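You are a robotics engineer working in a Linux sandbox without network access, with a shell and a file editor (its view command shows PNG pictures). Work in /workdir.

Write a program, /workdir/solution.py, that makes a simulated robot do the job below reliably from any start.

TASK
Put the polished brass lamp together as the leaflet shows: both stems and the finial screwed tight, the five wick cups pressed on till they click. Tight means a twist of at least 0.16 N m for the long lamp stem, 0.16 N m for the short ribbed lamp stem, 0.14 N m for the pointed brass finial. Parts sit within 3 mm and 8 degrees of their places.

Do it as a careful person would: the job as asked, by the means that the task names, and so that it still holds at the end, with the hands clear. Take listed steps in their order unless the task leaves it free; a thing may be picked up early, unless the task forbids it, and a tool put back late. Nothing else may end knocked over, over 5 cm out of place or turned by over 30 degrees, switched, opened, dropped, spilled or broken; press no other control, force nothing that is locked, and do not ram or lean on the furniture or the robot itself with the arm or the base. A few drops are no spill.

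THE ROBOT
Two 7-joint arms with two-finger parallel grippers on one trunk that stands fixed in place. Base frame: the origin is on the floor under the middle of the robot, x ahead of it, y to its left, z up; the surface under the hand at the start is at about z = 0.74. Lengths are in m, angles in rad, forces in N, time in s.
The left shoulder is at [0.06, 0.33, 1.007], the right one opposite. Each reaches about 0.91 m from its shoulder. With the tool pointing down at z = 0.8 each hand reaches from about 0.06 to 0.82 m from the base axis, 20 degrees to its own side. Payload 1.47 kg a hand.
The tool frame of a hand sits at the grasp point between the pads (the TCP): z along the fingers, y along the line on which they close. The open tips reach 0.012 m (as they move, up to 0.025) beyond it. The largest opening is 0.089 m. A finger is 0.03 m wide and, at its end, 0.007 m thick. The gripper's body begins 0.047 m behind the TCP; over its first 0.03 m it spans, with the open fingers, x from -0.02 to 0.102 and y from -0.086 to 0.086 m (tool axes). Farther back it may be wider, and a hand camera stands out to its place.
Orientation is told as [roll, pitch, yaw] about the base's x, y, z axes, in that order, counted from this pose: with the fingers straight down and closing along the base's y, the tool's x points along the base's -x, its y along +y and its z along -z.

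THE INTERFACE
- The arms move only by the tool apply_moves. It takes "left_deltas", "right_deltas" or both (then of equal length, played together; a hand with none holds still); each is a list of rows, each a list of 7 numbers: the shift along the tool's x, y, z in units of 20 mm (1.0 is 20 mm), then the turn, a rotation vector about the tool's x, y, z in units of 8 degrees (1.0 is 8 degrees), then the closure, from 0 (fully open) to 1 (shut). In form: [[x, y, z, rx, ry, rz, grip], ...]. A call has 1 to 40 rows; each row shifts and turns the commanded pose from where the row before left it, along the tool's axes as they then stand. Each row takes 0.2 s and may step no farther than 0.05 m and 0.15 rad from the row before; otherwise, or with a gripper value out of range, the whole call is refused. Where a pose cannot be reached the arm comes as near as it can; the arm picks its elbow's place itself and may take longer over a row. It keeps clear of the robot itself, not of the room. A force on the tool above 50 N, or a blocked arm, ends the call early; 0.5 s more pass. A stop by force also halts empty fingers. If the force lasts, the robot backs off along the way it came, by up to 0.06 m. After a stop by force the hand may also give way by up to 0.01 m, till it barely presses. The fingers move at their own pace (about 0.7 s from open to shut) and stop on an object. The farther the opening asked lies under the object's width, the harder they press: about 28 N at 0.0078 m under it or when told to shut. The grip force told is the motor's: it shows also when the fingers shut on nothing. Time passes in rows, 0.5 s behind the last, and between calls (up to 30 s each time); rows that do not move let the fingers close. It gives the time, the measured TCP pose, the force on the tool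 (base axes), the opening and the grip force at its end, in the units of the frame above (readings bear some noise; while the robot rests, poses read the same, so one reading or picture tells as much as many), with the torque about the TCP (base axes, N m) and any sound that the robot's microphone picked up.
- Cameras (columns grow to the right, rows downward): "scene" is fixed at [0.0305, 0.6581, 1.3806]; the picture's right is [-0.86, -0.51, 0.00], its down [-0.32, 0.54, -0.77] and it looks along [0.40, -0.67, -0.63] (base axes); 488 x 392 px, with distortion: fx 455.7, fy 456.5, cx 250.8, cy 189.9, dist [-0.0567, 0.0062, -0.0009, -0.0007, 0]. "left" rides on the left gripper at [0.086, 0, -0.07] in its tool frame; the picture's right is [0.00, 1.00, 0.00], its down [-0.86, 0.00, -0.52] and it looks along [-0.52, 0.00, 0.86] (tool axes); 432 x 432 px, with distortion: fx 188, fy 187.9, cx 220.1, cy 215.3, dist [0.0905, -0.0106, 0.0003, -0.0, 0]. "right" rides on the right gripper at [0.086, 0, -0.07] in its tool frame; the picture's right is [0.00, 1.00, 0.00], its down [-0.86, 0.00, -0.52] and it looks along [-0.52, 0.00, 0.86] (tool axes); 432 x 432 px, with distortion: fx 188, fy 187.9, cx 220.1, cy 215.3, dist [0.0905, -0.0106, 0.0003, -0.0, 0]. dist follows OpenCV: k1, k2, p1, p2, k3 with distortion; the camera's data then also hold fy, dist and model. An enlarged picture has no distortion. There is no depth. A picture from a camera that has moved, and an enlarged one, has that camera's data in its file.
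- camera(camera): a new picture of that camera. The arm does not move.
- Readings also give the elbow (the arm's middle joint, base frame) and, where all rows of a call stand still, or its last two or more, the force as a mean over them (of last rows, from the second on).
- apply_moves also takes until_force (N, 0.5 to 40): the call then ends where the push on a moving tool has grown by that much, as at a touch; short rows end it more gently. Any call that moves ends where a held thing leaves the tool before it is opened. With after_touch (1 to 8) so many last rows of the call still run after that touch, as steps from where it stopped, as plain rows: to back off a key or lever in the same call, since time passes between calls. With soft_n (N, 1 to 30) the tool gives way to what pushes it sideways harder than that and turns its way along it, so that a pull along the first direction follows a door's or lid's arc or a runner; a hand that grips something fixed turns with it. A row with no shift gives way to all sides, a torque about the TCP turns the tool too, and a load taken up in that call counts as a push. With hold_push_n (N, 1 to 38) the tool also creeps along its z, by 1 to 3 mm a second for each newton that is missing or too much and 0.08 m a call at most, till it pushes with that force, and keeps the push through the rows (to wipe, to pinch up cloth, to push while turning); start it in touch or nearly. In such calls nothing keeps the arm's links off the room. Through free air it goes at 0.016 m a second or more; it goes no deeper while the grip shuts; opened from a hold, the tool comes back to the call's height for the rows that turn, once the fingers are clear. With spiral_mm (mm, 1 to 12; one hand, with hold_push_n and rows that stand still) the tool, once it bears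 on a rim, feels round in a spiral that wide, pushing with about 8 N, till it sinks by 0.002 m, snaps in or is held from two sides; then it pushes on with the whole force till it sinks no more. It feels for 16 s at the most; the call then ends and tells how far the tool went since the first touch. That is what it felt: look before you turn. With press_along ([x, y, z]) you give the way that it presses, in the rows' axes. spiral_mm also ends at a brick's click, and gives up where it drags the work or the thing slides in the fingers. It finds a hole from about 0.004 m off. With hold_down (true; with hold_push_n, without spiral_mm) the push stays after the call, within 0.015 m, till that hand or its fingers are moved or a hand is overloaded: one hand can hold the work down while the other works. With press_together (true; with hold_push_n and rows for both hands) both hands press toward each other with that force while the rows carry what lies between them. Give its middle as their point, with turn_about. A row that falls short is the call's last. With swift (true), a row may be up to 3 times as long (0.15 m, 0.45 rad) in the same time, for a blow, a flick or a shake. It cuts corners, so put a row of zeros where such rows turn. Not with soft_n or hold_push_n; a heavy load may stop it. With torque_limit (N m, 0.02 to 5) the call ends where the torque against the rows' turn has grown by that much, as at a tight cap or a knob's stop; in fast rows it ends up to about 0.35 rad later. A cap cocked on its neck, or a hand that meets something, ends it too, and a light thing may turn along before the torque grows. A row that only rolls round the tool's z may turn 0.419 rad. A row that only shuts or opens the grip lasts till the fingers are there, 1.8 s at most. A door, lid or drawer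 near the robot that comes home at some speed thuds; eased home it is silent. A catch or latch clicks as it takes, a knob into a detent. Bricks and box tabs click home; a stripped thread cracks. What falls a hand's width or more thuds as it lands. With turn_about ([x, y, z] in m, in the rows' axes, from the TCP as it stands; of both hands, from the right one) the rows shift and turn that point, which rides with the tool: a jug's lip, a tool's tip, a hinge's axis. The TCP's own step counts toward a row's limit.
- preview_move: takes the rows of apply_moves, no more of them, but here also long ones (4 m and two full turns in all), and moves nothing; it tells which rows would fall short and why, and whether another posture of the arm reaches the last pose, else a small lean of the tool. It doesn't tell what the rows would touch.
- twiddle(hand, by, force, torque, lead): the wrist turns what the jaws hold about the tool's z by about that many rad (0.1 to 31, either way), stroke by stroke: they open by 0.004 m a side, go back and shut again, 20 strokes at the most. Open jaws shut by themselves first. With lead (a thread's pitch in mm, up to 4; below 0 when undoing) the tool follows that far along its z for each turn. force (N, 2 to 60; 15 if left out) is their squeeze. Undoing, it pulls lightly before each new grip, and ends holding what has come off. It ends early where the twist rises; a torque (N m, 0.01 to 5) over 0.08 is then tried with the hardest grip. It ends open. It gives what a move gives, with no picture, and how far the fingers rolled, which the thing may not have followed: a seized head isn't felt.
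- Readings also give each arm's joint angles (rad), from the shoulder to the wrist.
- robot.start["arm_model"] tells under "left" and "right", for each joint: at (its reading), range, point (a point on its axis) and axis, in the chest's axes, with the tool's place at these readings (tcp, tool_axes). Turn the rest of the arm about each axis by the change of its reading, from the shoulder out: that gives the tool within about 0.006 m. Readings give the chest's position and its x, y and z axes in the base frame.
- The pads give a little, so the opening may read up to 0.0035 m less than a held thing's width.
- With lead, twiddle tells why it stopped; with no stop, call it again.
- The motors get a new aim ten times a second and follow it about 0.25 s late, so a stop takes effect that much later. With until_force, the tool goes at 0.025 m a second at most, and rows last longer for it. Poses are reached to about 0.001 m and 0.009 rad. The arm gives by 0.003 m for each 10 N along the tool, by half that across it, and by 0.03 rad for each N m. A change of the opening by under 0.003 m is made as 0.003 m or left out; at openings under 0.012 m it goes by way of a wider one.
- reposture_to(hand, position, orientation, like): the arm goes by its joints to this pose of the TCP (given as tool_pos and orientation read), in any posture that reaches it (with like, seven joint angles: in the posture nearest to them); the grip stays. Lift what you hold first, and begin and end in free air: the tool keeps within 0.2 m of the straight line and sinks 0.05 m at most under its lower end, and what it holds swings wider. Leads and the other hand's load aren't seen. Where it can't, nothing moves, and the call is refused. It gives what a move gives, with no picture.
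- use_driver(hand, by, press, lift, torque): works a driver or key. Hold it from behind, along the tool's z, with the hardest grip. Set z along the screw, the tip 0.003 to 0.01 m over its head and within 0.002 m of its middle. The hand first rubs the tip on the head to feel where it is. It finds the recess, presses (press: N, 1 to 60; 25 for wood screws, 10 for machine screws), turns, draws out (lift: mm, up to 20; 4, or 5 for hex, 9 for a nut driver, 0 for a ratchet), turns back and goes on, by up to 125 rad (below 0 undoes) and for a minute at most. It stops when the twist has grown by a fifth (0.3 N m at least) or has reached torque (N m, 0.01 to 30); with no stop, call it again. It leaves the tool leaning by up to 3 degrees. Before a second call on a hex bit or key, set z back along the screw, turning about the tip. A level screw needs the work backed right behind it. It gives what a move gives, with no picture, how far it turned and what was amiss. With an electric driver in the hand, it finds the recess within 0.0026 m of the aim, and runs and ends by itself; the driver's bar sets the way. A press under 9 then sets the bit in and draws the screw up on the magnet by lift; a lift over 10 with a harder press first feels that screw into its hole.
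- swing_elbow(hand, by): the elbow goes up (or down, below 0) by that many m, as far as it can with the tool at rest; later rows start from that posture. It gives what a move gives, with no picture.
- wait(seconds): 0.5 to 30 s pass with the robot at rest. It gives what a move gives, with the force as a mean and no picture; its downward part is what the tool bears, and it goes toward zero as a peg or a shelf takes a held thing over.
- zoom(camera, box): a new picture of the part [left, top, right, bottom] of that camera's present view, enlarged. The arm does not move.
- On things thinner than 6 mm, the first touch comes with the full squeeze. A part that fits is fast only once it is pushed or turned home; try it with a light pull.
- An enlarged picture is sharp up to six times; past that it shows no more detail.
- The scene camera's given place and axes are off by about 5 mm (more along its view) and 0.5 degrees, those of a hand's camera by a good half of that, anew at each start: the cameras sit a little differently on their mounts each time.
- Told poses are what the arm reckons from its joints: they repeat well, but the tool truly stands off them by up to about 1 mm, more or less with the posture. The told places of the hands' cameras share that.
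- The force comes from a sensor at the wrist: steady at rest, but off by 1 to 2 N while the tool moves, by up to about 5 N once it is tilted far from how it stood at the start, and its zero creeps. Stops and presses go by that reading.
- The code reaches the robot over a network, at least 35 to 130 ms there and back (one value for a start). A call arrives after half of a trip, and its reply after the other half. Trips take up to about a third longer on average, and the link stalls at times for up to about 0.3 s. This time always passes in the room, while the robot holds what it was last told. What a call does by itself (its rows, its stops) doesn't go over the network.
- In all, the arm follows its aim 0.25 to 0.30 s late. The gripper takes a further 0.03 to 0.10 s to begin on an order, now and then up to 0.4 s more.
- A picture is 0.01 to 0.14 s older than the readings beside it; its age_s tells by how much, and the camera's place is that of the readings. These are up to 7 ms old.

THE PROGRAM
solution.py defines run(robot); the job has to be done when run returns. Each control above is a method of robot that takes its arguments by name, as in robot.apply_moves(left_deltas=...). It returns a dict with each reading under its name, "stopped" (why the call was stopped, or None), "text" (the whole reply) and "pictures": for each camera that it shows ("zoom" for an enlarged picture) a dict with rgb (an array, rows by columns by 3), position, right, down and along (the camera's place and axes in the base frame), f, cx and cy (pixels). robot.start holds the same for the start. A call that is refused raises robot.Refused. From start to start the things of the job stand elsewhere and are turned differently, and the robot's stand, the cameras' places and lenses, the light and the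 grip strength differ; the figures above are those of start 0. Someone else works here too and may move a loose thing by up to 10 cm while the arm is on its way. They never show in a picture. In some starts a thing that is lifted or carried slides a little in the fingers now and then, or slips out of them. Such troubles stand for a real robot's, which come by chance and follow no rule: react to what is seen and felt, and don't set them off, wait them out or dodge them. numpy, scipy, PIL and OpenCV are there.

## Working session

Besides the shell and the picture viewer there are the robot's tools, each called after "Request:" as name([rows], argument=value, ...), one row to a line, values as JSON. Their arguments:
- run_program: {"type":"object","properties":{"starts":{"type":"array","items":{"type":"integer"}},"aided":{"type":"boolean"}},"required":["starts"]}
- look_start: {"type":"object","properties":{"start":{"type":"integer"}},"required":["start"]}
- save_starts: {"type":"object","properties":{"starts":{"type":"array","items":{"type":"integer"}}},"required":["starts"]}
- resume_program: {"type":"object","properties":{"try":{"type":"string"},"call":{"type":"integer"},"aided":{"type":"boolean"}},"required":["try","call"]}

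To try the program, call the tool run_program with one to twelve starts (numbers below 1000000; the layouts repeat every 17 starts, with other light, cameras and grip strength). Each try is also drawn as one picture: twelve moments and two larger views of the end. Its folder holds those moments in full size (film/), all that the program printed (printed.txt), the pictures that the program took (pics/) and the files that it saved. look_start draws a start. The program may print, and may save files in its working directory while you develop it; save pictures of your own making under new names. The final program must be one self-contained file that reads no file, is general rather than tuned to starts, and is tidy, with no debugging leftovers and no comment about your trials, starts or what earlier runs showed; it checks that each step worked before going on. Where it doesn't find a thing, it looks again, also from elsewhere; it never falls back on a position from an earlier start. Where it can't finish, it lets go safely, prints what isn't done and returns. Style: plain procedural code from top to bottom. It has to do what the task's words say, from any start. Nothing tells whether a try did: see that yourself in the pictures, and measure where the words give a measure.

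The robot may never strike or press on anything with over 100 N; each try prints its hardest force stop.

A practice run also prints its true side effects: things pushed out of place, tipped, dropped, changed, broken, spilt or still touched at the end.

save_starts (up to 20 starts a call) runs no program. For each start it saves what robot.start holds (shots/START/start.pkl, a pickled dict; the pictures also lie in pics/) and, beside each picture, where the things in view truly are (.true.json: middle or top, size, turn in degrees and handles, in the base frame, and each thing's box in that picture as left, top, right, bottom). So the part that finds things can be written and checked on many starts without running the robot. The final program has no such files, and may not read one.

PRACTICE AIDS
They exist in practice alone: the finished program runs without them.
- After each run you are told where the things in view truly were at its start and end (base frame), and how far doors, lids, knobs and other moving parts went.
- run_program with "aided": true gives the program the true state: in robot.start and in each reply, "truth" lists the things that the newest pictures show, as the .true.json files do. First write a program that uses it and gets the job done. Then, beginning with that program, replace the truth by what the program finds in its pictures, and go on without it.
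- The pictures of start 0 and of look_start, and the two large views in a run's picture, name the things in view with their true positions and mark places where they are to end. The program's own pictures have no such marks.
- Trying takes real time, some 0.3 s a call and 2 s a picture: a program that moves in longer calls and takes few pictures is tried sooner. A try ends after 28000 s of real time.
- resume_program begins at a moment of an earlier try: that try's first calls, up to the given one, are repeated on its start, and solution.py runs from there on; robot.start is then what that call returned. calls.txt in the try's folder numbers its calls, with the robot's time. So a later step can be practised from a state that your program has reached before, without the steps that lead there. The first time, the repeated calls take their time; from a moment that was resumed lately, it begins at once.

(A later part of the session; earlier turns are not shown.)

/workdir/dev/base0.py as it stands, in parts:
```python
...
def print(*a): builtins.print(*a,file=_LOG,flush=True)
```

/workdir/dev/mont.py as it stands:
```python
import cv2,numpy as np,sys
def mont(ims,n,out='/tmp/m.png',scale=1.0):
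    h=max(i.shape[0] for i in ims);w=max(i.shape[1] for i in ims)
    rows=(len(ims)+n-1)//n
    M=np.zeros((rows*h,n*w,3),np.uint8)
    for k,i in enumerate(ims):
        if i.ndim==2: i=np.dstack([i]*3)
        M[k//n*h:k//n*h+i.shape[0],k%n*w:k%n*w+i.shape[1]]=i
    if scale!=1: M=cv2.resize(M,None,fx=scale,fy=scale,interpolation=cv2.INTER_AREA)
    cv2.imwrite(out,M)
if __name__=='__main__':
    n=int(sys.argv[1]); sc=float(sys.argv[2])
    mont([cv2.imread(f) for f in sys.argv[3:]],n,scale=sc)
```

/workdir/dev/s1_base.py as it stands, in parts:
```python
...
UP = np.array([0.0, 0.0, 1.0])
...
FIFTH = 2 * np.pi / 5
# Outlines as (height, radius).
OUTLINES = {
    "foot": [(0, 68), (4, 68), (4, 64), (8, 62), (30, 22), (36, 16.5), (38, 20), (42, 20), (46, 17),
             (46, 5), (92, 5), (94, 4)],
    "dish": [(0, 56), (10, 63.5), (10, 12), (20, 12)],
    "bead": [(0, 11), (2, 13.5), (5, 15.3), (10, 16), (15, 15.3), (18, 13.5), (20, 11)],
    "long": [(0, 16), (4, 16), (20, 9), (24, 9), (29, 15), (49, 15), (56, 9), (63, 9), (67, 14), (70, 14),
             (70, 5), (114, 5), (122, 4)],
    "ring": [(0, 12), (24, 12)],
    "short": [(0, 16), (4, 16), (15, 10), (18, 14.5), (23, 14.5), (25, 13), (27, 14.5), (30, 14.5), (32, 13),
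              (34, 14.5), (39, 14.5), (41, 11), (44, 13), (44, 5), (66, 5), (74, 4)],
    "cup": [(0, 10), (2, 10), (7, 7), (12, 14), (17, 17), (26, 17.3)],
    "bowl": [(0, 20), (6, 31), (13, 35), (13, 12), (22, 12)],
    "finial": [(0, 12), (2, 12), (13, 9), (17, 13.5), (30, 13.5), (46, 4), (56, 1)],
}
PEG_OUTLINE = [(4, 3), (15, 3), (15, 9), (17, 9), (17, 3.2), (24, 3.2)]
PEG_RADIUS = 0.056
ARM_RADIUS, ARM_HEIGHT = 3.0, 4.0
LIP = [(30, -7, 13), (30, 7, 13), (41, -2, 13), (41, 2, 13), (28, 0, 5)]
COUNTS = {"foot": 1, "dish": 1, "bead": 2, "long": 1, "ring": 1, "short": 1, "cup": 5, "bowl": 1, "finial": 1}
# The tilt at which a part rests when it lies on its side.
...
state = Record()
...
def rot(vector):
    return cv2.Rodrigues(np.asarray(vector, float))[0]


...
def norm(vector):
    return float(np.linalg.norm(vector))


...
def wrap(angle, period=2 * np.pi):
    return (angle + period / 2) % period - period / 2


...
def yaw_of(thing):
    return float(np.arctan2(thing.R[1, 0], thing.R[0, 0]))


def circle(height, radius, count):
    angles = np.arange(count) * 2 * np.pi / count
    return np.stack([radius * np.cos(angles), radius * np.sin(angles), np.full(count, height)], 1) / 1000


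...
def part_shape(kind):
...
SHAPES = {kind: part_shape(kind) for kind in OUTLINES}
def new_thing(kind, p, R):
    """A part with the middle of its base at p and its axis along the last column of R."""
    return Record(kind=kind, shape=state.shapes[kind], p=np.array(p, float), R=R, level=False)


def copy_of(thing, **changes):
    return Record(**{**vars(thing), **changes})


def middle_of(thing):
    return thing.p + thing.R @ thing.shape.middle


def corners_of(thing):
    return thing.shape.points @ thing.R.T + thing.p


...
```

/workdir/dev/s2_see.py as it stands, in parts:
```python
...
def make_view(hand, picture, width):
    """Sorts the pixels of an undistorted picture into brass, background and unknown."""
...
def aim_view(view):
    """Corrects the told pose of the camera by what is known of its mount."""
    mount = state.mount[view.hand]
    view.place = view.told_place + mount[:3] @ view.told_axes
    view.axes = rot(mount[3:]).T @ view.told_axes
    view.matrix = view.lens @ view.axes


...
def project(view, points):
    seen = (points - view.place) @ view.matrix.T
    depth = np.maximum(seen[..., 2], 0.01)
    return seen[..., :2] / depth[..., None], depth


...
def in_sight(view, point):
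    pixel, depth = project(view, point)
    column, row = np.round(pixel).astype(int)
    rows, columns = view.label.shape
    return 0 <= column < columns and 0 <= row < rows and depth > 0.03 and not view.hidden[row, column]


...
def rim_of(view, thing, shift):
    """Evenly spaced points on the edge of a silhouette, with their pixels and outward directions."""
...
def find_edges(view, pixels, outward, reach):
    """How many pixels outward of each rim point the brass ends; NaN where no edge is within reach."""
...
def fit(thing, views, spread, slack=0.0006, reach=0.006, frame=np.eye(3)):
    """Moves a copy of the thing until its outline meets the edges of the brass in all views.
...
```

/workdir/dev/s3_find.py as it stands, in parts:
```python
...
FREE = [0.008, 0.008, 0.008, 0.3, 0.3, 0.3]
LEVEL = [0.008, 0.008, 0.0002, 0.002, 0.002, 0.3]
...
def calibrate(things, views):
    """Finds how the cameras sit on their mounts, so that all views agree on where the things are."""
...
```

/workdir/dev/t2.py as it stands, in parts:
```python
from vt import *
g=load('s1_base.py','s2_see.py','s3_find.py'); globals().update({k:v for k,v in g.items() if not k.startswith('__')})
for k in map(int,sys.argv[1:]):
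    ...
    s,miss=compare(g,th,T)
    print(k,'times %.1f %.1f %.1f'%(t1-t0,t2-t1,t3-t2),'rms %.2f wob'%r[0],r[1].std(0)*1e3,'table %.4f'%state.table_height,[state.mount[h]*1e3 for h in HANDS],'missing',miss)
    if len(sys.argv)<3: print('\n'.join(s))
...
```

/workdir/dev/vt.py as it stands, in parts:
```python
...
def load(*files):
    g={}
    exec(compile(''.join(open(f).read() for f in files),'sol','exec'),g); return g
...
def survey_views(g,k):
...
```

View /tmp/m.png

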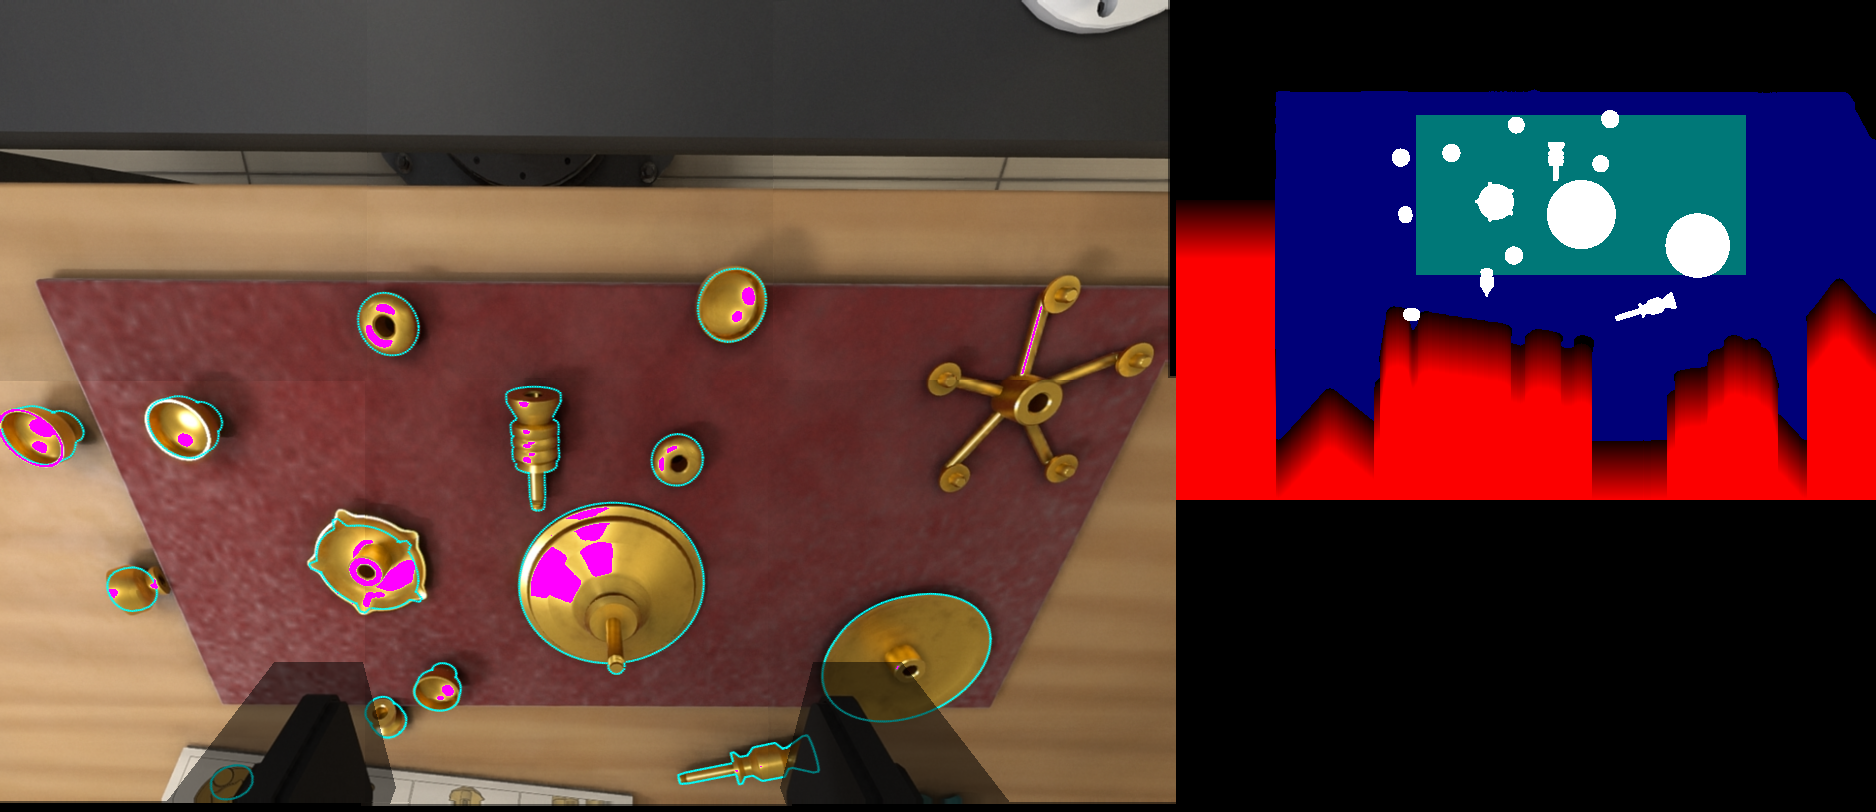

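```bash
cd /workdir/dev; cat > t3.py <<'E'
# cache calibrated views and truth-initialised poses; plot observed outlines
from vt import *
import os
g=load('s1_base.py','s2_see.py','s3_find.py'); globals().update({k:v for k,v in g.items() if not k.startswith('__')})
def init(V,T):
    th=[]
    for c,(kind,tilt) in T.items():
        best=None; ly=tilt>30
        VV=sorted([v for v in V if in_sight(v,np.array(c))],key=lambda v:norm(v.place-c))
        for a in (np.arange(12)*np.pi/6 if ly else np.arange(6)*FIFTH/6 if kind in('ring','bowl') else [0]):
            R=rot(UP*a)@rot([0,np.radians(tilt)*ly,0])
            t=fit(new_thing(kind,c-R@SHAPES[kind].middle,R),VV[:3],[.003]*3+[.1]*3,slack=0.003)
            if best is None or t.seen>best.seen: best=t
        t=fit(best,VV,FREE,0.003); t.level=tilt==0
        if t.level: t=fit(copy_of(t,p=np.r_[middle_of(t)[:2],0.752 if c[2]-t.shape.middle[2]>0.746 else 0.74],R=rot(UP*yaw_of(t))),VV,LEVEL,0.003)
        th.append(t)
    return th
obs={k:[] for k in COUNTS}
for k in (0,2,3,6,7):
    V,T=survey_views(g,k); fn=f'/tmp/poses{k}.pkl'
    if os.path.exists(fn):
        P,state.mount=pickle.load(open(fn,'rb')); [aim_view(v) for v in V]; th=[copy_of(new_thing(a,p,R),level=l) for a,p,R,l in P]
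    else: th=init(V,T)
    for i in range(2):
        th=[fit(t,V,LEVEL if t.level else FREE,0.002,reach=0.004) for t in th]; r=calibrate([t for t in th if t.match>0.6],V)
    th=[fit(t,V,LEVEL if t.level else FREE,0.0003,reach=0.003) for t in th]
    pickle.dump(([(t.kind,t.p,t.R,t.level) for t in th],state.mount),open(fn,'wb'))
    print(k,'rms %.2f'%r[0],' '.join('%s %.2f'%(t.kind[:3],t.match) for t in th))
    for t in th:
        for s in t.sightings:
            v=s.view; P,u,n,d=rim_of(v,t,s.shift)
            if len(P)==0 or d.mean()>0.45: continue
            off,_=find_edges(v,u,n,9); N=n@v.matrix[:2]-(n*u).sum(1)[:,None]*v.matrix[2]; sc=np.linalg.norm(N,axis=1); N/=sc[:,None]
            Q=(P-s.shift+N*(off*d/sc)[:,None]-t.p)@t.R; ok=np.isfinite(off)
            obs[t.kind].append(np.c_[Q[ok]*1e3,(N@t.R)[ok],(off*d/sc)[ok]*1e3])
obs={k:np.vstack(v) for k,v in obs.items()}; pickle.dump(obs,open('/tmp/obs.pkl','wb'))
import matplotlib; matplotlib.use('Agg'); import matplotlib.pyplot as plt
fig,ax=plt.subplots(4,3,figsize=(19,12)); ax=ax.ravel()
for a,(k,o) in zip(ax,obs.items()):
    r=np.hypot(o[:,0],o[:,1]); O=np.array(OUTLINES[k]); sw=k in('dish','foot','ring','bowl')
    a.scatter(*((r,o[:,2]) if sw else (o[:,2],r)),s=1,alpha=0.25,c=o[:,5],cmap='jet',vmin=-1,vmax=1); a.plot(*(O.T[::-1] if sw else O.T),'k',lw=0.7); a.set_title(k); a.set_aspect('equal' if k not in('foot','long') else 'auto'); a.grid(True)
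for a,k in zip(ax[9:],('ring','bowl')):
    o=obs[k]; an=wrap(np.arctan2(o[:,1],o[:,0]),FIFTH); r=np.hypot(o[:,0],o[:,1]); a.scatter(r*np.cos(an),r*np.sin(an),s=1,alpha=0.3,c=o[:,2],cmap='jet'); a.set_aspect('equal'); a.grid(True)
plt.tight_layout(); plt.savefig('/tmp/m.png',dpi=90)
E
python3 -c "import matplotlib" && time python3 t3.py
```

```text
Traceback (most recent call last):
  File "<string>", line 1, in <module>
    import matplotlib
ModuleNotFoundError: No module named 'matplotlib'
```

```bash
cd /workdir/dev; python3 - <<'E'
s=open('t3.py').read()
s=s[:s.index('import matplotlib')]+'''
def panel(x,y,c,line,name,W=620,H=300):
    x0,x1=np.percentile(x,0.02)-3,np.percentile(x,99.98)+3; y0,y1=np.percentile(y,0.02)-3,np.percentile(y,99.98)+3
    sx,sy=W/(x1-x0),H/(y1-y0); s=min(sx,sy); sx,sy=min(sx,2.2*s),min(sy,2.2*s)
    im=np.full((H,W,3),255,np.uint8); f=lambda a,b:(int((a-x0)*sx),int(H-(b-y0)*sy))
    for v in range(-50,130,5):
        col=(200,200,200) if v%10==0 else (235,235,235)
        cv2.line(im,f(v,y0),f(v,y1),col); cv2.line(im,f(x0,v),f(x1,v),col)
        if v%10==0: cv2.putText(im,str(v),(f(v,0)[0],H-3),0,0.4,(0,0,0)); cv2.putText(im,str(v),(0,f(0,v)[1]),0,0.4,(0,0,0))
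    cols=cv2.applyColorMap(np.uint8(np.clip(c,0,1)*255)[:,None],cv2.COLORMAP_JET)[:,0]
    i=((x-x0)*sx).astype(int); j=(H-(y-y0)*sy).astype(int); ok=(i>=0)&(i<W)&(j>=0)&(j<H)
    acc=np.zeros((H,W)); np.add.at(acc,(j[ok],i[ok]),1); cc=np.zeros((H,W,3)); cc[j[ok],i[ok]]=cols[ok]*0.8
    al=np.clip(acc/3,0,1)[...,None]; im=np.uint8(im*(1-al)+cc*al)
    if line is not None: cv2.polylines(im,[np.int32([f(*p) for p in line])],False,(0,0,0))
    cv2.putText(im,name,(W-70,15),0,0.6,(0,0,0)); return im
ims=[]
for k,o in obs.items():
    r=np.hypot(o[:,0],o[:,1]); O=np.array(OUTLINES[k]); sw=k in('dish','foot','ring','bowl')
    ims.append(panel(*((r,o[:,2]) if sw else (o[:,2],r)),o[:,5]/2+.5,O[:,::-1] if sw else O,k))
for k in('ring','bowl'):
    o=obs[k]; an=wrap(np.arctan2(o[:,1],o[:,0]),FIFTH); r=np.hypot(o[:,0],o[:,1]); ims.append(panel(r*np.cos(an),r*np.sin(an),o[:,2]/24,None,k))
mont(ims,3)
'''
open('t3.py','w').write(s)
E
time python3 t3.py
```

```text
0 rms 0.34 dis 0.91 bea 0.92 rin 0.72 bea 0.94 bow 0.74 lon 0.78 sho 0.66 cup 0.88 cup 0.85 cup 0.86 cup 0.81 cup 0.80 fin 0.89 foo 0.83
2 rms 0.35 dis 0.90 bea 0.95 rin 0.78 bea 0.93 bow 0.72 lon 0.78 sho 0.66 cup 0.86 cup 0.77 cup 0.75 cup 0.87 cup 0.85 fin 0.81 foo 0.87
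3 rms 0.49 dis 0.87 bea 0.95 rin 0.71 bea 0.92 bow 0.69 lon 0.83 sho 0.69 cup 0.83 cup 0.79 cup 0.81 cup 0.82 cup 0.81 fin 0.80 foo 0.85
6 rms 0.33 dis 0.90 bea 0.95 rin 0.76 bea 0.96 bow 0.74 lon 0.86 sho 0.62 cup 0.86 cup 0.88 cup 0.76 cup 0.85 cup 0.83 fin 0.78 foo 0.88
7 rms 0.30 dis 0.82 bea 0.96 rin 0.75 bea 0.96 bow 0.73 lon 0.82 sho 0.70 cup 0.78 cup 0.76 cup 0.81 cup 0.87 cup 0.76 fin 0.82 foo 0.83
real	0m34.370s
user	0m45.817s
sys	0m0.733s
```

View /tmp/m.png

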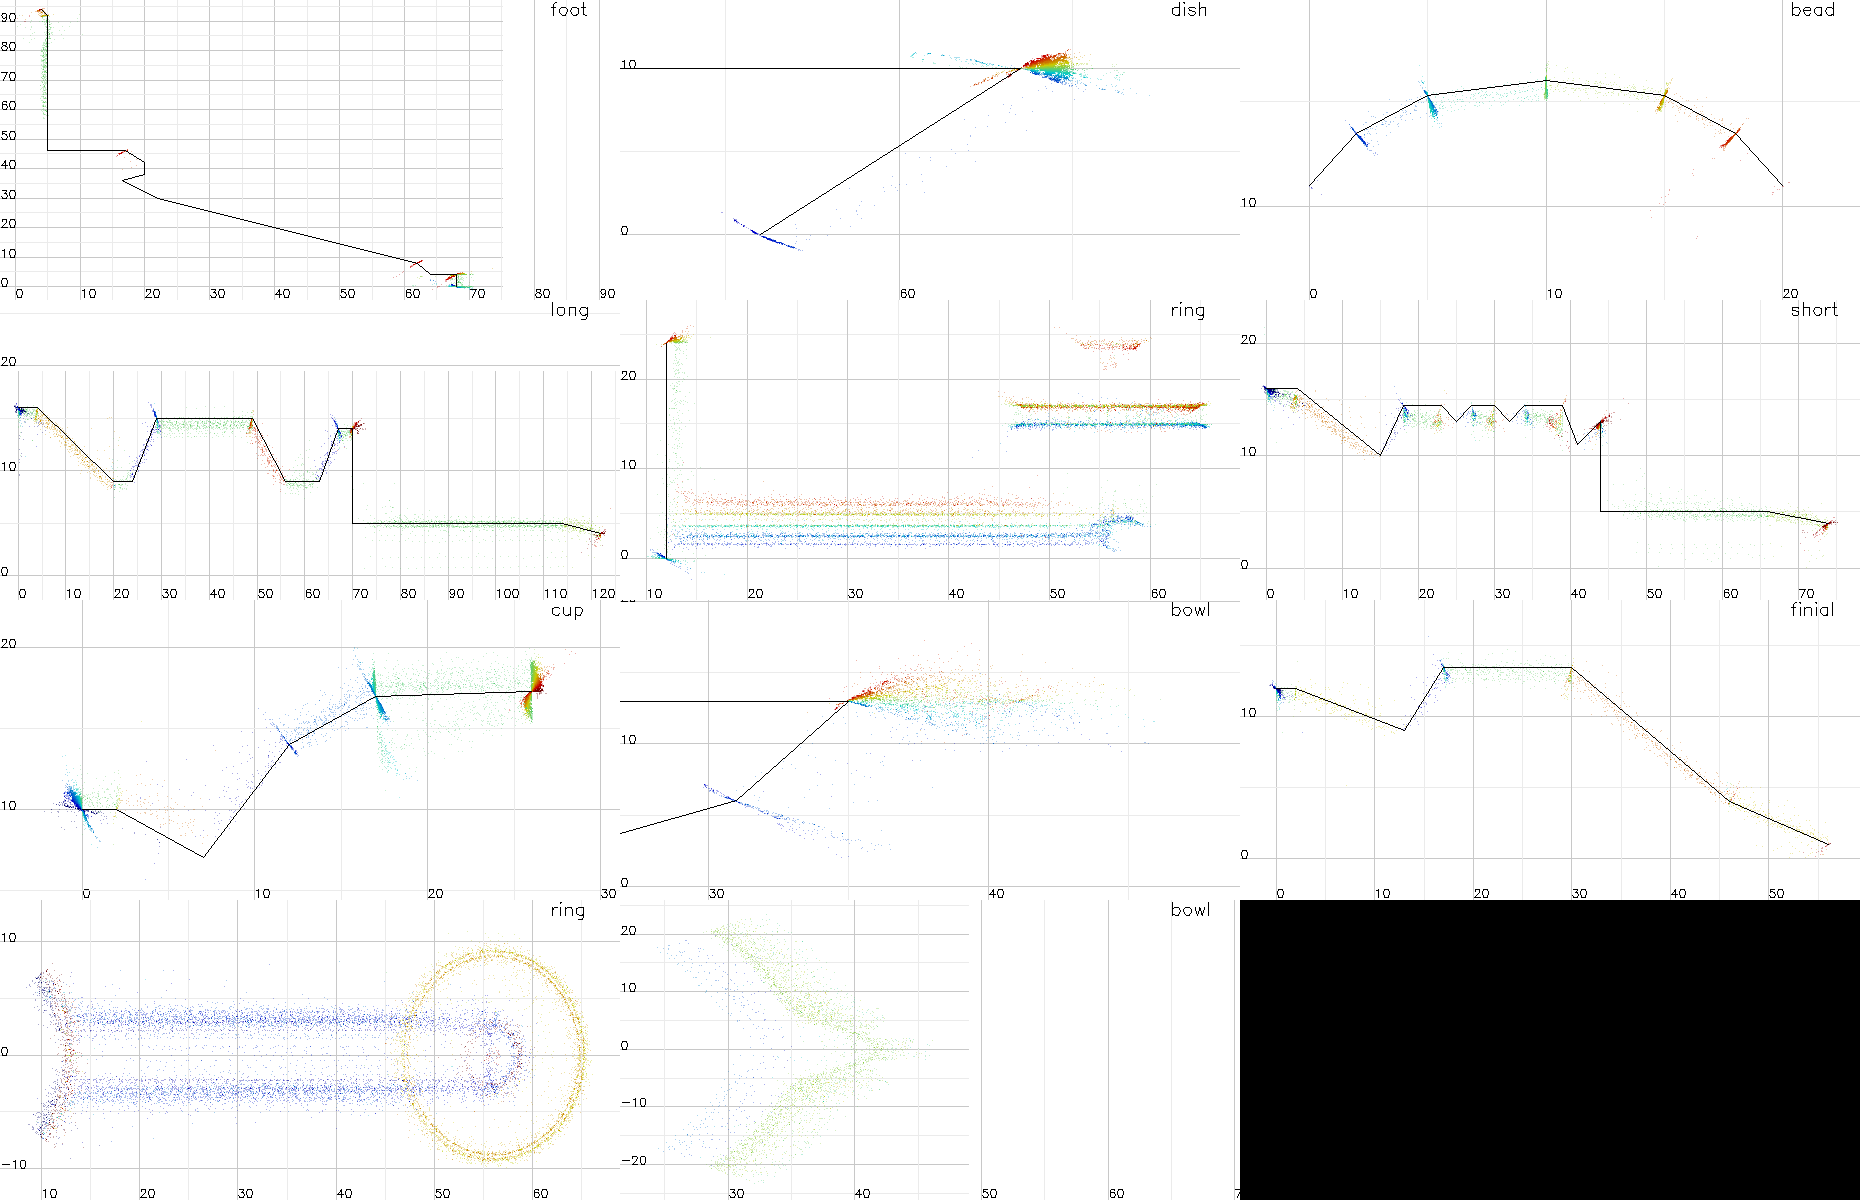

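```bash
cd /workdir/dev; cat > /tmp/v1.py <<'E'
import pickle,numpy as np,cv2,sys
sys.path.insert(0,'/workdir/dev')
from mont import mont
L=pickle.load(open(f'/workdir/runs/010_start68/log.pkl','rb'))
ims=[]
for e in L:
    if e['tag'] in('dish_side','ring_side','bead_side','cup_side','bowl_side','foot_side','cup_below','bowl_below'):
        p=e['pic']; ims.append(p['rgb'][::-1,::-1,::-1]); print(e['tag'],e['cam'],p['f'],p['along'],p['position'],e['last']['left_tool_pos'],e['last']['right_tool_pos'])
mont(ims,4,scale=1.0)
E
python3 /tmp/v1.py
```

```text
dish_side right 837.6 [ 0.8281  0.5607 -0.    ] [ 0.2973 -0.0926  1.0005] [0.5209, 0.0605, 1.0198] [0.3838, -0.0341, 1.0398]
ring_side right 838.3 [ 0.8256  0.5642 -0.0043] [ 0.2966 -0.0921  0.9932] [0.5213, 0.0614, 1.021] [0.3829, -0.0331, 1.0318]
bead_side right 1131.0 [8.227e-01 5.685e-01 7.000e-04] [ 0.2962 -0.0926  1.0035] [0.5204, 0.0599, 1.0204] [0.3826, -0.0334, 1.0418]
foot_side left 888.6 [ 0.853  -0.4709 -0.2251] [0.1722 0.15   0.8962] [0.2693, 0.0973, 0.9099] [0.3504, -0.3509, 1.0991]
cup_side left 1131.0 [ 0.8222 -0.5693 -0.0048] [0.296  0.0923 0.9935] [0.3829, 0.034, 1.0317] [0.5101, -0.0727, 1.0128]
cup_below left 1131.0 [ 0.7751 -0.5302  0.3437] [0.3103 0.0815 0.9009] [0.3812, 0.0339, 0.9728] [0.5101, -0.073, 1.0129]
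bowl_side left 1131.0 [ 0.8241 -0.5663 -0.0034] [0.2964 0.0925 0.9966] [0.3831, 0.034, 1.0342] [0.5186, -0.0828, 1.0083]
bowl_below left 1131.0 [ 0.7777 -0.5271  0.3426] [0.3103 0.0817 0.9047] [0.381, 0.0344, 0.9766] [0.5187, -0.0831, 1.0083]
```

View /tmp/m.png

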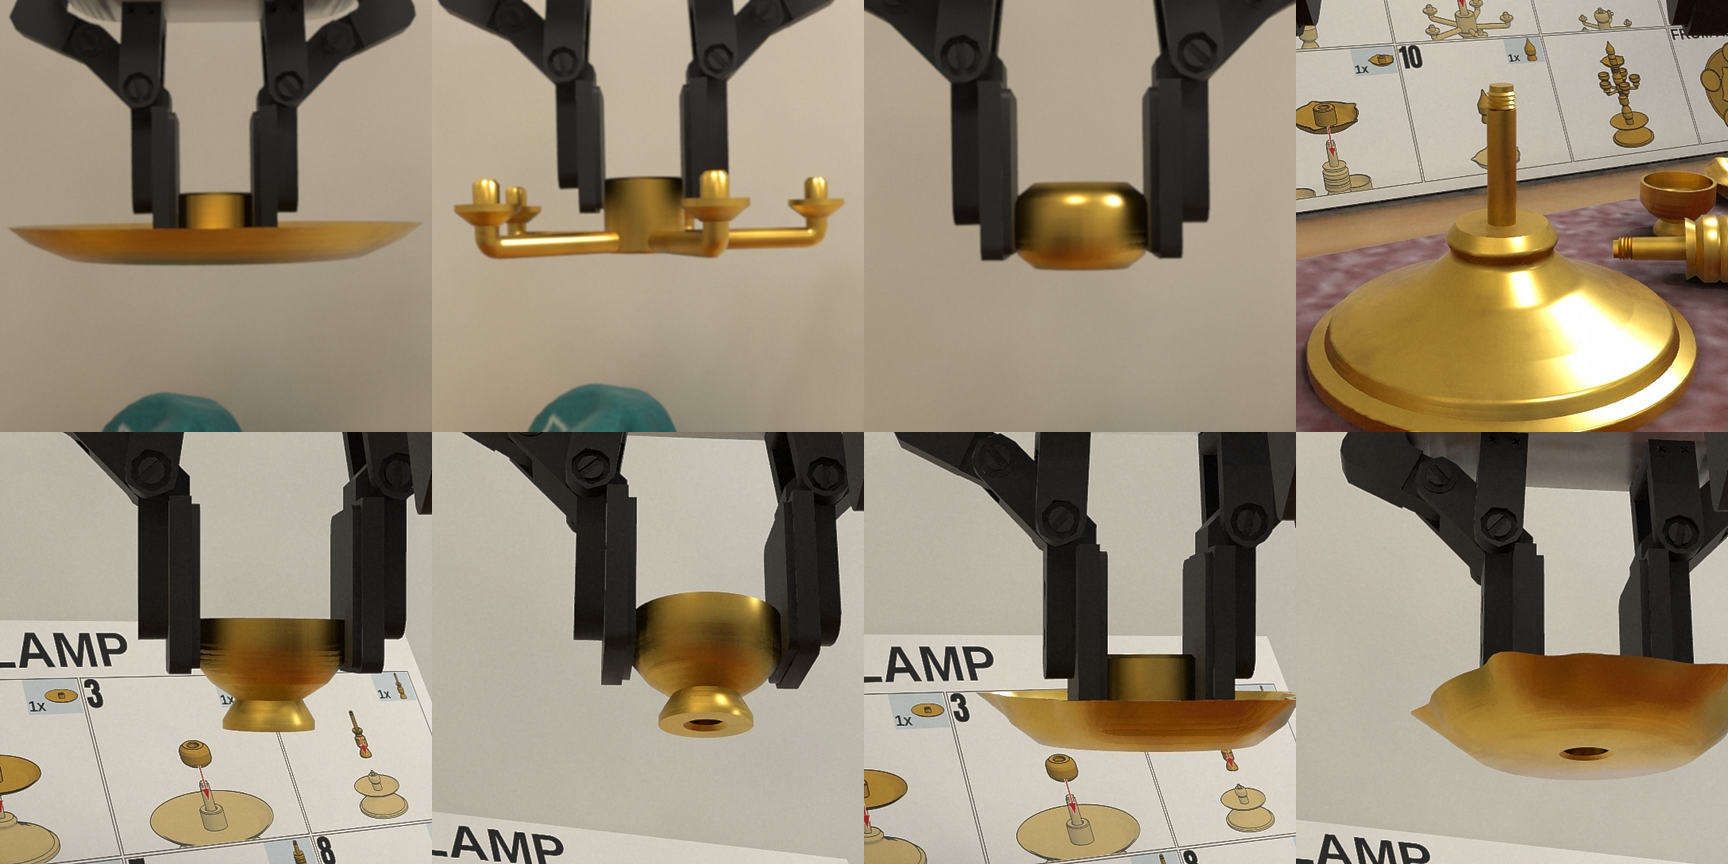

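```bash
cd /workdir/dev; python3 - <<'E'
import re
s=open('s1_base.py').read()
a=s.index('OUTLINES = {'); b=s.index('COUNTS =')
s=s[:a]+'''OUTLINES = {
    "foot": [(0, 68), (4, 68), (4, 62), (9, 60), (20, 42), (31, 22), (36, 16), (40, 20), (46, 16), (46, 5), (92, 5), (94, 4)],
    "dish": [(0, 48), (4, 56), (10, 64), (10, 12), (20, 12)],
    "bead": [(0, 11), (2, 13.5), (5, 15.2), (10, 16), (15, 15.2), (18, 13.5), (20, 11)],
    "long": [(0, 16), (3, 16), (20, 8.7), (24, 9), (29, 14.7), (49, 14.7), (56, 9), (63, 9), (67, 14), (70, 14),
             (70, 5), (114, 5), (122, 4)],
    "ring": [(0, 13), (24, 13)],
    "short": [(0, 16), (3, 15.7), (14, 9.5), (18, 13.8), (21, 14.3), (24.5, 12.3), (28, 14.3), (31.5, 12.3),
              (35, 14.3), (38, 13.3), (41, 11), (44, 13), (44, 5), (66, 5), (74, 4)],
    "cup": [(0, 11), (2, 11), (7.3, 8), (12, 13.3), (18, 17), (26, 17.3)],
    "bowl": [(0, 24), (6, 32), (13, 36.5), (13, 12), (22, 12)],
    "finial": [(0, 12), (2, 12), (13, 9), (17, 13.2), (30, 13.2), (46, 4), (56, 1)],
}
PEG_OUTLINE = [(1, 2), (3.3, 3.2), (10.5, 3.2), (14, 9), (16, 9), (16, 4), (22, 4), (24, 2.8)]
PEG_RADIUS = 0.056
ARM_RADIUS, ARM_HEIGHT = 3.2, 3.3
LIP = [(35, -7.5, 13), (35, 7.5, 13), (41.5, -2, 13), (41.5, 2, 13), (30, 0, 5)]
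'''+s[b:]
open('s1_base.py','w').write(s)
E
cat > t4.py <<'E'
from vt import *
g=load('s1_base.py','s2_see.py','s3_find.py'); globals().update({k:v for k,v in g.items() if not k.startswith('__')})
sets=[]
for k in (0,2,3,6,7):
    V,T=survey_views(g,k); P,state.mount=pickle.load(open(f'/tmp/poses{k}.pkl','rb')); [aim_view(v) for v in V]
    for v in V: v.rgb=v.felt=v.wood=v.glare=None
    if k==0:
        for e in pickle.load(open('../runs/003_start0/log.pkl','rb')):
            if e['tag']: V.append(make_view(e['cam'],e['pic'],0.089))
    sets.append([V,[copy_of(new_thing(a,p,R),level=l) for a,p,R,l in P],state.mount])
O0={k:np.array(v,float) for k,v in OUTLINES.items()}; O={k:v.copy() for k,v in O0.items()}
for it in range(5):
    A={k:[] for k in O}; M={k:[] for k in O}; ex={'ring':[],'bowl':[]}
    for S in sets:
        V,th,state.mount=S; state.table_height=0.74
        th=[fit(copy_of(t,shape=state.shapes[t.kind]),[v for v in V if norm(v.place-t.p)<0.48],LEVEL if t.level else FREE,0.0006,reach=0.003) for t in th]; S[1]=th
        for t in th:
            M[t.kind].append(t.match); o=O[t.kind]
            for s in t.sightings:
                v=s.view; P,u,n,d=rim_of(v,t,s.shift)
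                if len(P)==0: continue
                off,_=find_edges(v,u,n,7); N=n@v.matrix[:2]-(n*u).sum(1)[:,None]*v.matrix[2]; sc=np.linalg.norm(N,axis=1); N/=sc[:,None]
                gap=off*d/sc*1e3; Q=(P-s.shift-t.p)@t.R*1e3; N=N@t.R; r=np.hypot(Q[:,0],Q[:,1]); nr=(N[:,:2]*Q[:,:2]).sum(1)/r
                zr=np.c_[Q[:,2],r]; a,b=o[:-1],o[1:]; sh=np.clip(((zr[:,None]-a)*(b-a)).sum(2)/((b-a)**2).sum(1),0,1)
                dist=np.linalg.norm(a+sh[...,None]*(b-a)-zr[:,None],axis=2); j=dist.argmin(1); i=np.arange(len(j)); on=dist[i,j]<0.3; ok=np.isfinite(gap)&on
                J=np.zeros((len(j),len(o),2)); nn=np.c_[N[:,2],nr]; J[i,j]+=(1-sh[i,j])[:,None]*nn; J[i,j+1]+=sh[i,j][:,None]*nn
                w=1/np.sqrt(1+(gap/0.4)**2)/(0.3+d/sc*1e3)*(2 if d.mean()/v.f<4e-4 else 1)
                A[t.kind].append((np.c_[J.reshape(len(j),-1),gap]*w[:,None])[ok])
                if t.kind in ex: ex[t.kind].append(np.c_[zr,nr,N[:,2],gap][np.isfinite(gap)&~on])
    for k in O:
        a=np.vstack(A[k]); n=len(O[k]); pw=np.tile([3.,3.],n); pw[0]=pw[-2]=1e3
        for j in range(n-1):
            if O0[k][j,0]==O0[k][j+1,0] and k not in('dish','bowl'): pw[2*j]=pw[2*j+2]=1e3
        if k in('dish','bowl'): pw[4]=pw[6]=1e3
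        x=np.linalg.lstsq(np.vstack([a[:,:-1],np.diag(pw)]),np.r_[a[:,-1],pw*(O0[k]-O[k]).ravel()],rcond=None)[0]
        O[k]+=1.3*x.reshape(-1,2); OUTLINES[k]=[tuple(p) for p in O[k]]; state.shapes[k]=part_shape(k)
    print(it,{k:round(np.mean(m),2) for k,m in M.items()})
for k in O: print('    "%s": [%s],'%(k,', '.join('(%g, %g)'%(round(z,1)+0,round(r,1)) for z,r in O[k])))
e=np.vstack(ex['ring'])
for nm,m in dict(arm=(e[:,0]<7)&(e[:,1]<50),disc=(e[:,0]>13.9)&(e[:,0]<16.1),peg=e[:,0]>17).items():
    x=e[m&(abs(e[:,4])<1.2)]; print(nm,np.linalg.lstsq(np.c_[np.ones(len(x)),x[:,2],x[:,3]],x[:,4],rcond=None)[0],'grow, radial, up')
e=np.vstack(ex['bowl']); print([ (r,np.round(np.median(e[abs(e[:,1]-r)<1,4]),2)) for r in (37,39,41)])
E
time python3 t4.py
```

```text
0 {'foot': np.float64(0.9), 'dish': np.float64(0.94), 'bead': np.float64(0.98), 'long': np.float64(0.86), 'ring': np.float64(0.78), 'short': np.float64(0.79), 'cup': np.float64(0.82), 'bowl': np.float64(0.91), 'finial': np.float64(0.92)}
1 {'foot': np.float64(0.91), 'dish': np.float64(0.95), 'bead': np.float64(0.98), 'long': np.float64(0.89), 'ring': np.float64(0.79), 'short': np.float64(0.85), 'cup': np.float64(0.83), 'bowl': np.float64(0.8), 'finial': np.float64(0.91)}
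2 {'foot': np.float64(0.91), 'dish': np.float64(0.94), 'bead': np.float64(0.98), 'long': np.float64(0.9), 'ring': np.float64(0.79), 'short': np.float64(0.86), 'cup': np.float64(0.83), 'bowl': np.float64(0.75), 'finial': np.float64(0.92)}
3 {'foot': np.float64(0.91), 'dish': np.float64(0.94), 'bead': np.float64(0.98), 'long': np.float64(0.9), 'ring': np.float64(0.79), 'short': np.float64(0.86), 'cup': np.float64(0.83), 'bowl': np.float64(0.75), 'finial': np.float64(0.91)}
4 {'foot': np.float64(0.91), 'dish': np.float64(0.94), 'bead': np.float64(0.98), 'long': np.float64(0.9), 'ring': np.float64(0.8), 'short': np.float64(0.86), 'cup': np.float64(0.83), 'bowl': np.float64(0.74), 'finial': np.float64(0.92)}
    "foot": [(0, 67.8), (4, 68.3), (4, 62), (8.8, 59.9), (20, 42), (31, 22), (36, 16), (39.7, 19.5), (46, 16), (46, 4.8), (91.9, 4.7), (94, 3.9)],
    "dish": [(0, 48), (4, 56), (10, 64.3), (10, 12), (20, 12)],
    "bead": [(0, 10.1), (2.4, 13.3), (4.4, 14.7), (10.8, 15.8), (15, 15.3), (17.7, 13.3), (20, 10.1)],
    "long": [(0, 15.5), (3.2, 15.5), (19.7, 8.4), (23.5, 9.3), (28.1, 14.2), (48.3, 14.5), (55.4, 8.4), (62.4, 9.2), (66.3, 13.4), (70, 13.9), (70, 4.9), (114.2, 4.8), (122, 3.9)],
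    "ring": [(0, 12.4), (24, 13)],
    "short": [(0, 15.7), (3.5, 15.3), (14.8, 9.6), (17.5, 13.7), (20.9, 13.3), (24.1, 13), (27.7, 13.6), (31, 12.9), (35, 13.8), (37.5, 13.3), (40.3, 10.6), (44, 12.8), (44, 4.9), (66.1, 4.8), (74, 3.8)],
    "cup": [(0, 10.8), (1.8, 10.7), (7.2, 8.2), (12.3, 14.7), (19, 17.4), (26, 18.1)],
    "bowl": [(0, 23.8), (6.3, 31.7), (13, 38.1), (13, 12), (22, 12)],
    "finial": [(0, 11.9), (2.2, 12), (13.2, 9), (17.2, 13.4), (30.2, 13.2), (46, 4), (56, 1.1)],
arm [0.07 2.14 0.27] grow, radial, up
disc [ 0.08  0.   -0.17] grow, radial, up
peg [ 0.87 -0.13 -1.87] grow, radial, up
[(37, np.float64(-0.08)), (39, np.float64(0.97)), (41, np.float64(1.1))]
real	0m24.052s
user	0m27.950s
sys	0m0.654s
```

```bash
cd /workdir/dev; python3 - <<'E'
s=open('s1_base.py').read()
a=s.index('OUTLINES = {'); b=s.index('PEG_OUTLINE =')
s=s[:a]+'''OUTLINES = {
    "foot": [(0, 68), (4, 68.2), (4, 62), (9, 60), (20, 42), (31, 22), (36, 16), (40, 19.5), (46, 16), (46, 4.8),
             (92, 4.8), (94, 3.9)],
    "dish": [(0, 48), (4, 56), (10, 64.2), (10, 12), (20, 12)],
    "bead": [(0, 10.2), (2.3, 13.3), (5, 15), (10, 15.9), (15, 15.1), (17.7, 13.3), (20, 10.2)],
    "long": [(0, 15.6), (3.2, 15.6), (19.7, 8.5), (23.5, 9.2), (28.1, 14.4), (48.3, 14.6), (55.4, 8.5), (62.4, 9.2),
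             (66.3, 13.6), (70, 13.9), (70, 4.9), (114, 4.9), (122, 3.9)],
    "ring": [(0, 12.8), (24, 12.8)],
    "short": [(0, 15.7), (3.5, 15.4), (14.8, 9.6), (17.5, 13.6), (37.5, 13.6), (40.3, 10.6), (44, 12.8), (44, 4.9),
              (66, 4.9), (74, 3.9)],
    "cup": [(0, 10.9), (1.8, 10.9), (7.2, 8.2), (12.3, 14.2), (19, 17.3), (26, 17.6)],
    "bowl": [(0, 24), (6, 32), (13, 37), (13, 12), (22, 12)],
    "finial": [(0, 12), (2.2, 12), (13.2, 9), (17.2, 13.3), (30.2, 13.3), (46, 4), (56, 1.1)],
}
'''+s[b:]
open('s1_base.py','w').write(s)
E
cat > t5.py <<'E'
from vt import *
g=load('s1_base.py','s2_see.py','s3_find.py'); globals().update({k:v for k,v in g.items() if not k.startswith('__')})
ims=[]
for k in (3,6):
    V,T=survey_views(g,k); P,state.mount=pickle.load(open(f'/tmp/poses{k}.pkl','rb')); [aim_view(v) for v in V]
    th=[copy_of(new_thing(a,p,R),level=l) for a,p,R,l in P]
    for kind in('cup','bowl','ring'):
        t=[t for t in th if t.kind==kind][0]; t=fit(t,V,LEVEL,0.0006,reach=0.003)
        for s in sorted(t.sightings,key=lambda s:norm(s.view.place-t.p))[:4]:
            v=s.view; u=project(v,corners_of(t))[0]; c=(u.min(0)+u.max(0))/2; sc=220/(np.ptp(u,axis=0).max()+10)
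            A=np.array([[sc,0,110-sc*c[0]],[0,sc,110-sc*c[1]]]); im=cv2.warpAffine(v.rgb[...,::-1].copy(),A,(220,220),flags=cv2.INTER_CUBIC)
            P_,u,n,d=rim_of(v,t,s.shift); off,j=find_edges(v,u,n,6)
            for a,o,nn in zip(u,off,n):
                cv2.circle(im,tuple(np.int32(A@[*a,1])),1,(255,255,0),-1)
                if np.isfinite(o): cv2.circle(im,tuple(np.int32(A@[*(a+o*nn),1])),1,(255,0,255),-1)
            ims.append(im)
mont(ims,8)
E
python3 t5.py; python3 - <<'E'
import json,glob
for k in (0,3,6,9):
    print({t['name'][:14]:t['size'] for t in json.load(open(f'/workdir/shots/{k}/pics/000_scene.true.json'))['things'] if 'size' in t and t['tilt']==0 and ('cup' in t['name'] or 'bowl' in t['name'] or 'dish' in t['name'])})
E
```

```text
{'wide drip dish': [0.127, 0.127, 0.02], 'five-lipped oi': [0.079, 0.079, 0.022], 'small wick cup': [0.036, 0.034, 0.026]}
{'wide drip dish': [0.127, 0.127, 0.02], 'five-lipped oi': [0.079, 0.079, 0.022], 'small wick cup': [0.036, 0.034, 0.026]}
{'wide drip dish': [0.127, 0.127, 0.02], 'five-lipped oi': [0.079, 0.079, 0.022], 'small wick cup': [0.036, 0.034, 0.026]}
{'wide drip dish': [0.127, 0.127, 0.02], 'five-lipped oi': [0.079, 0.079, 0.022], 'small wick cup': [0.036, 0.034, 0.026]}
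```

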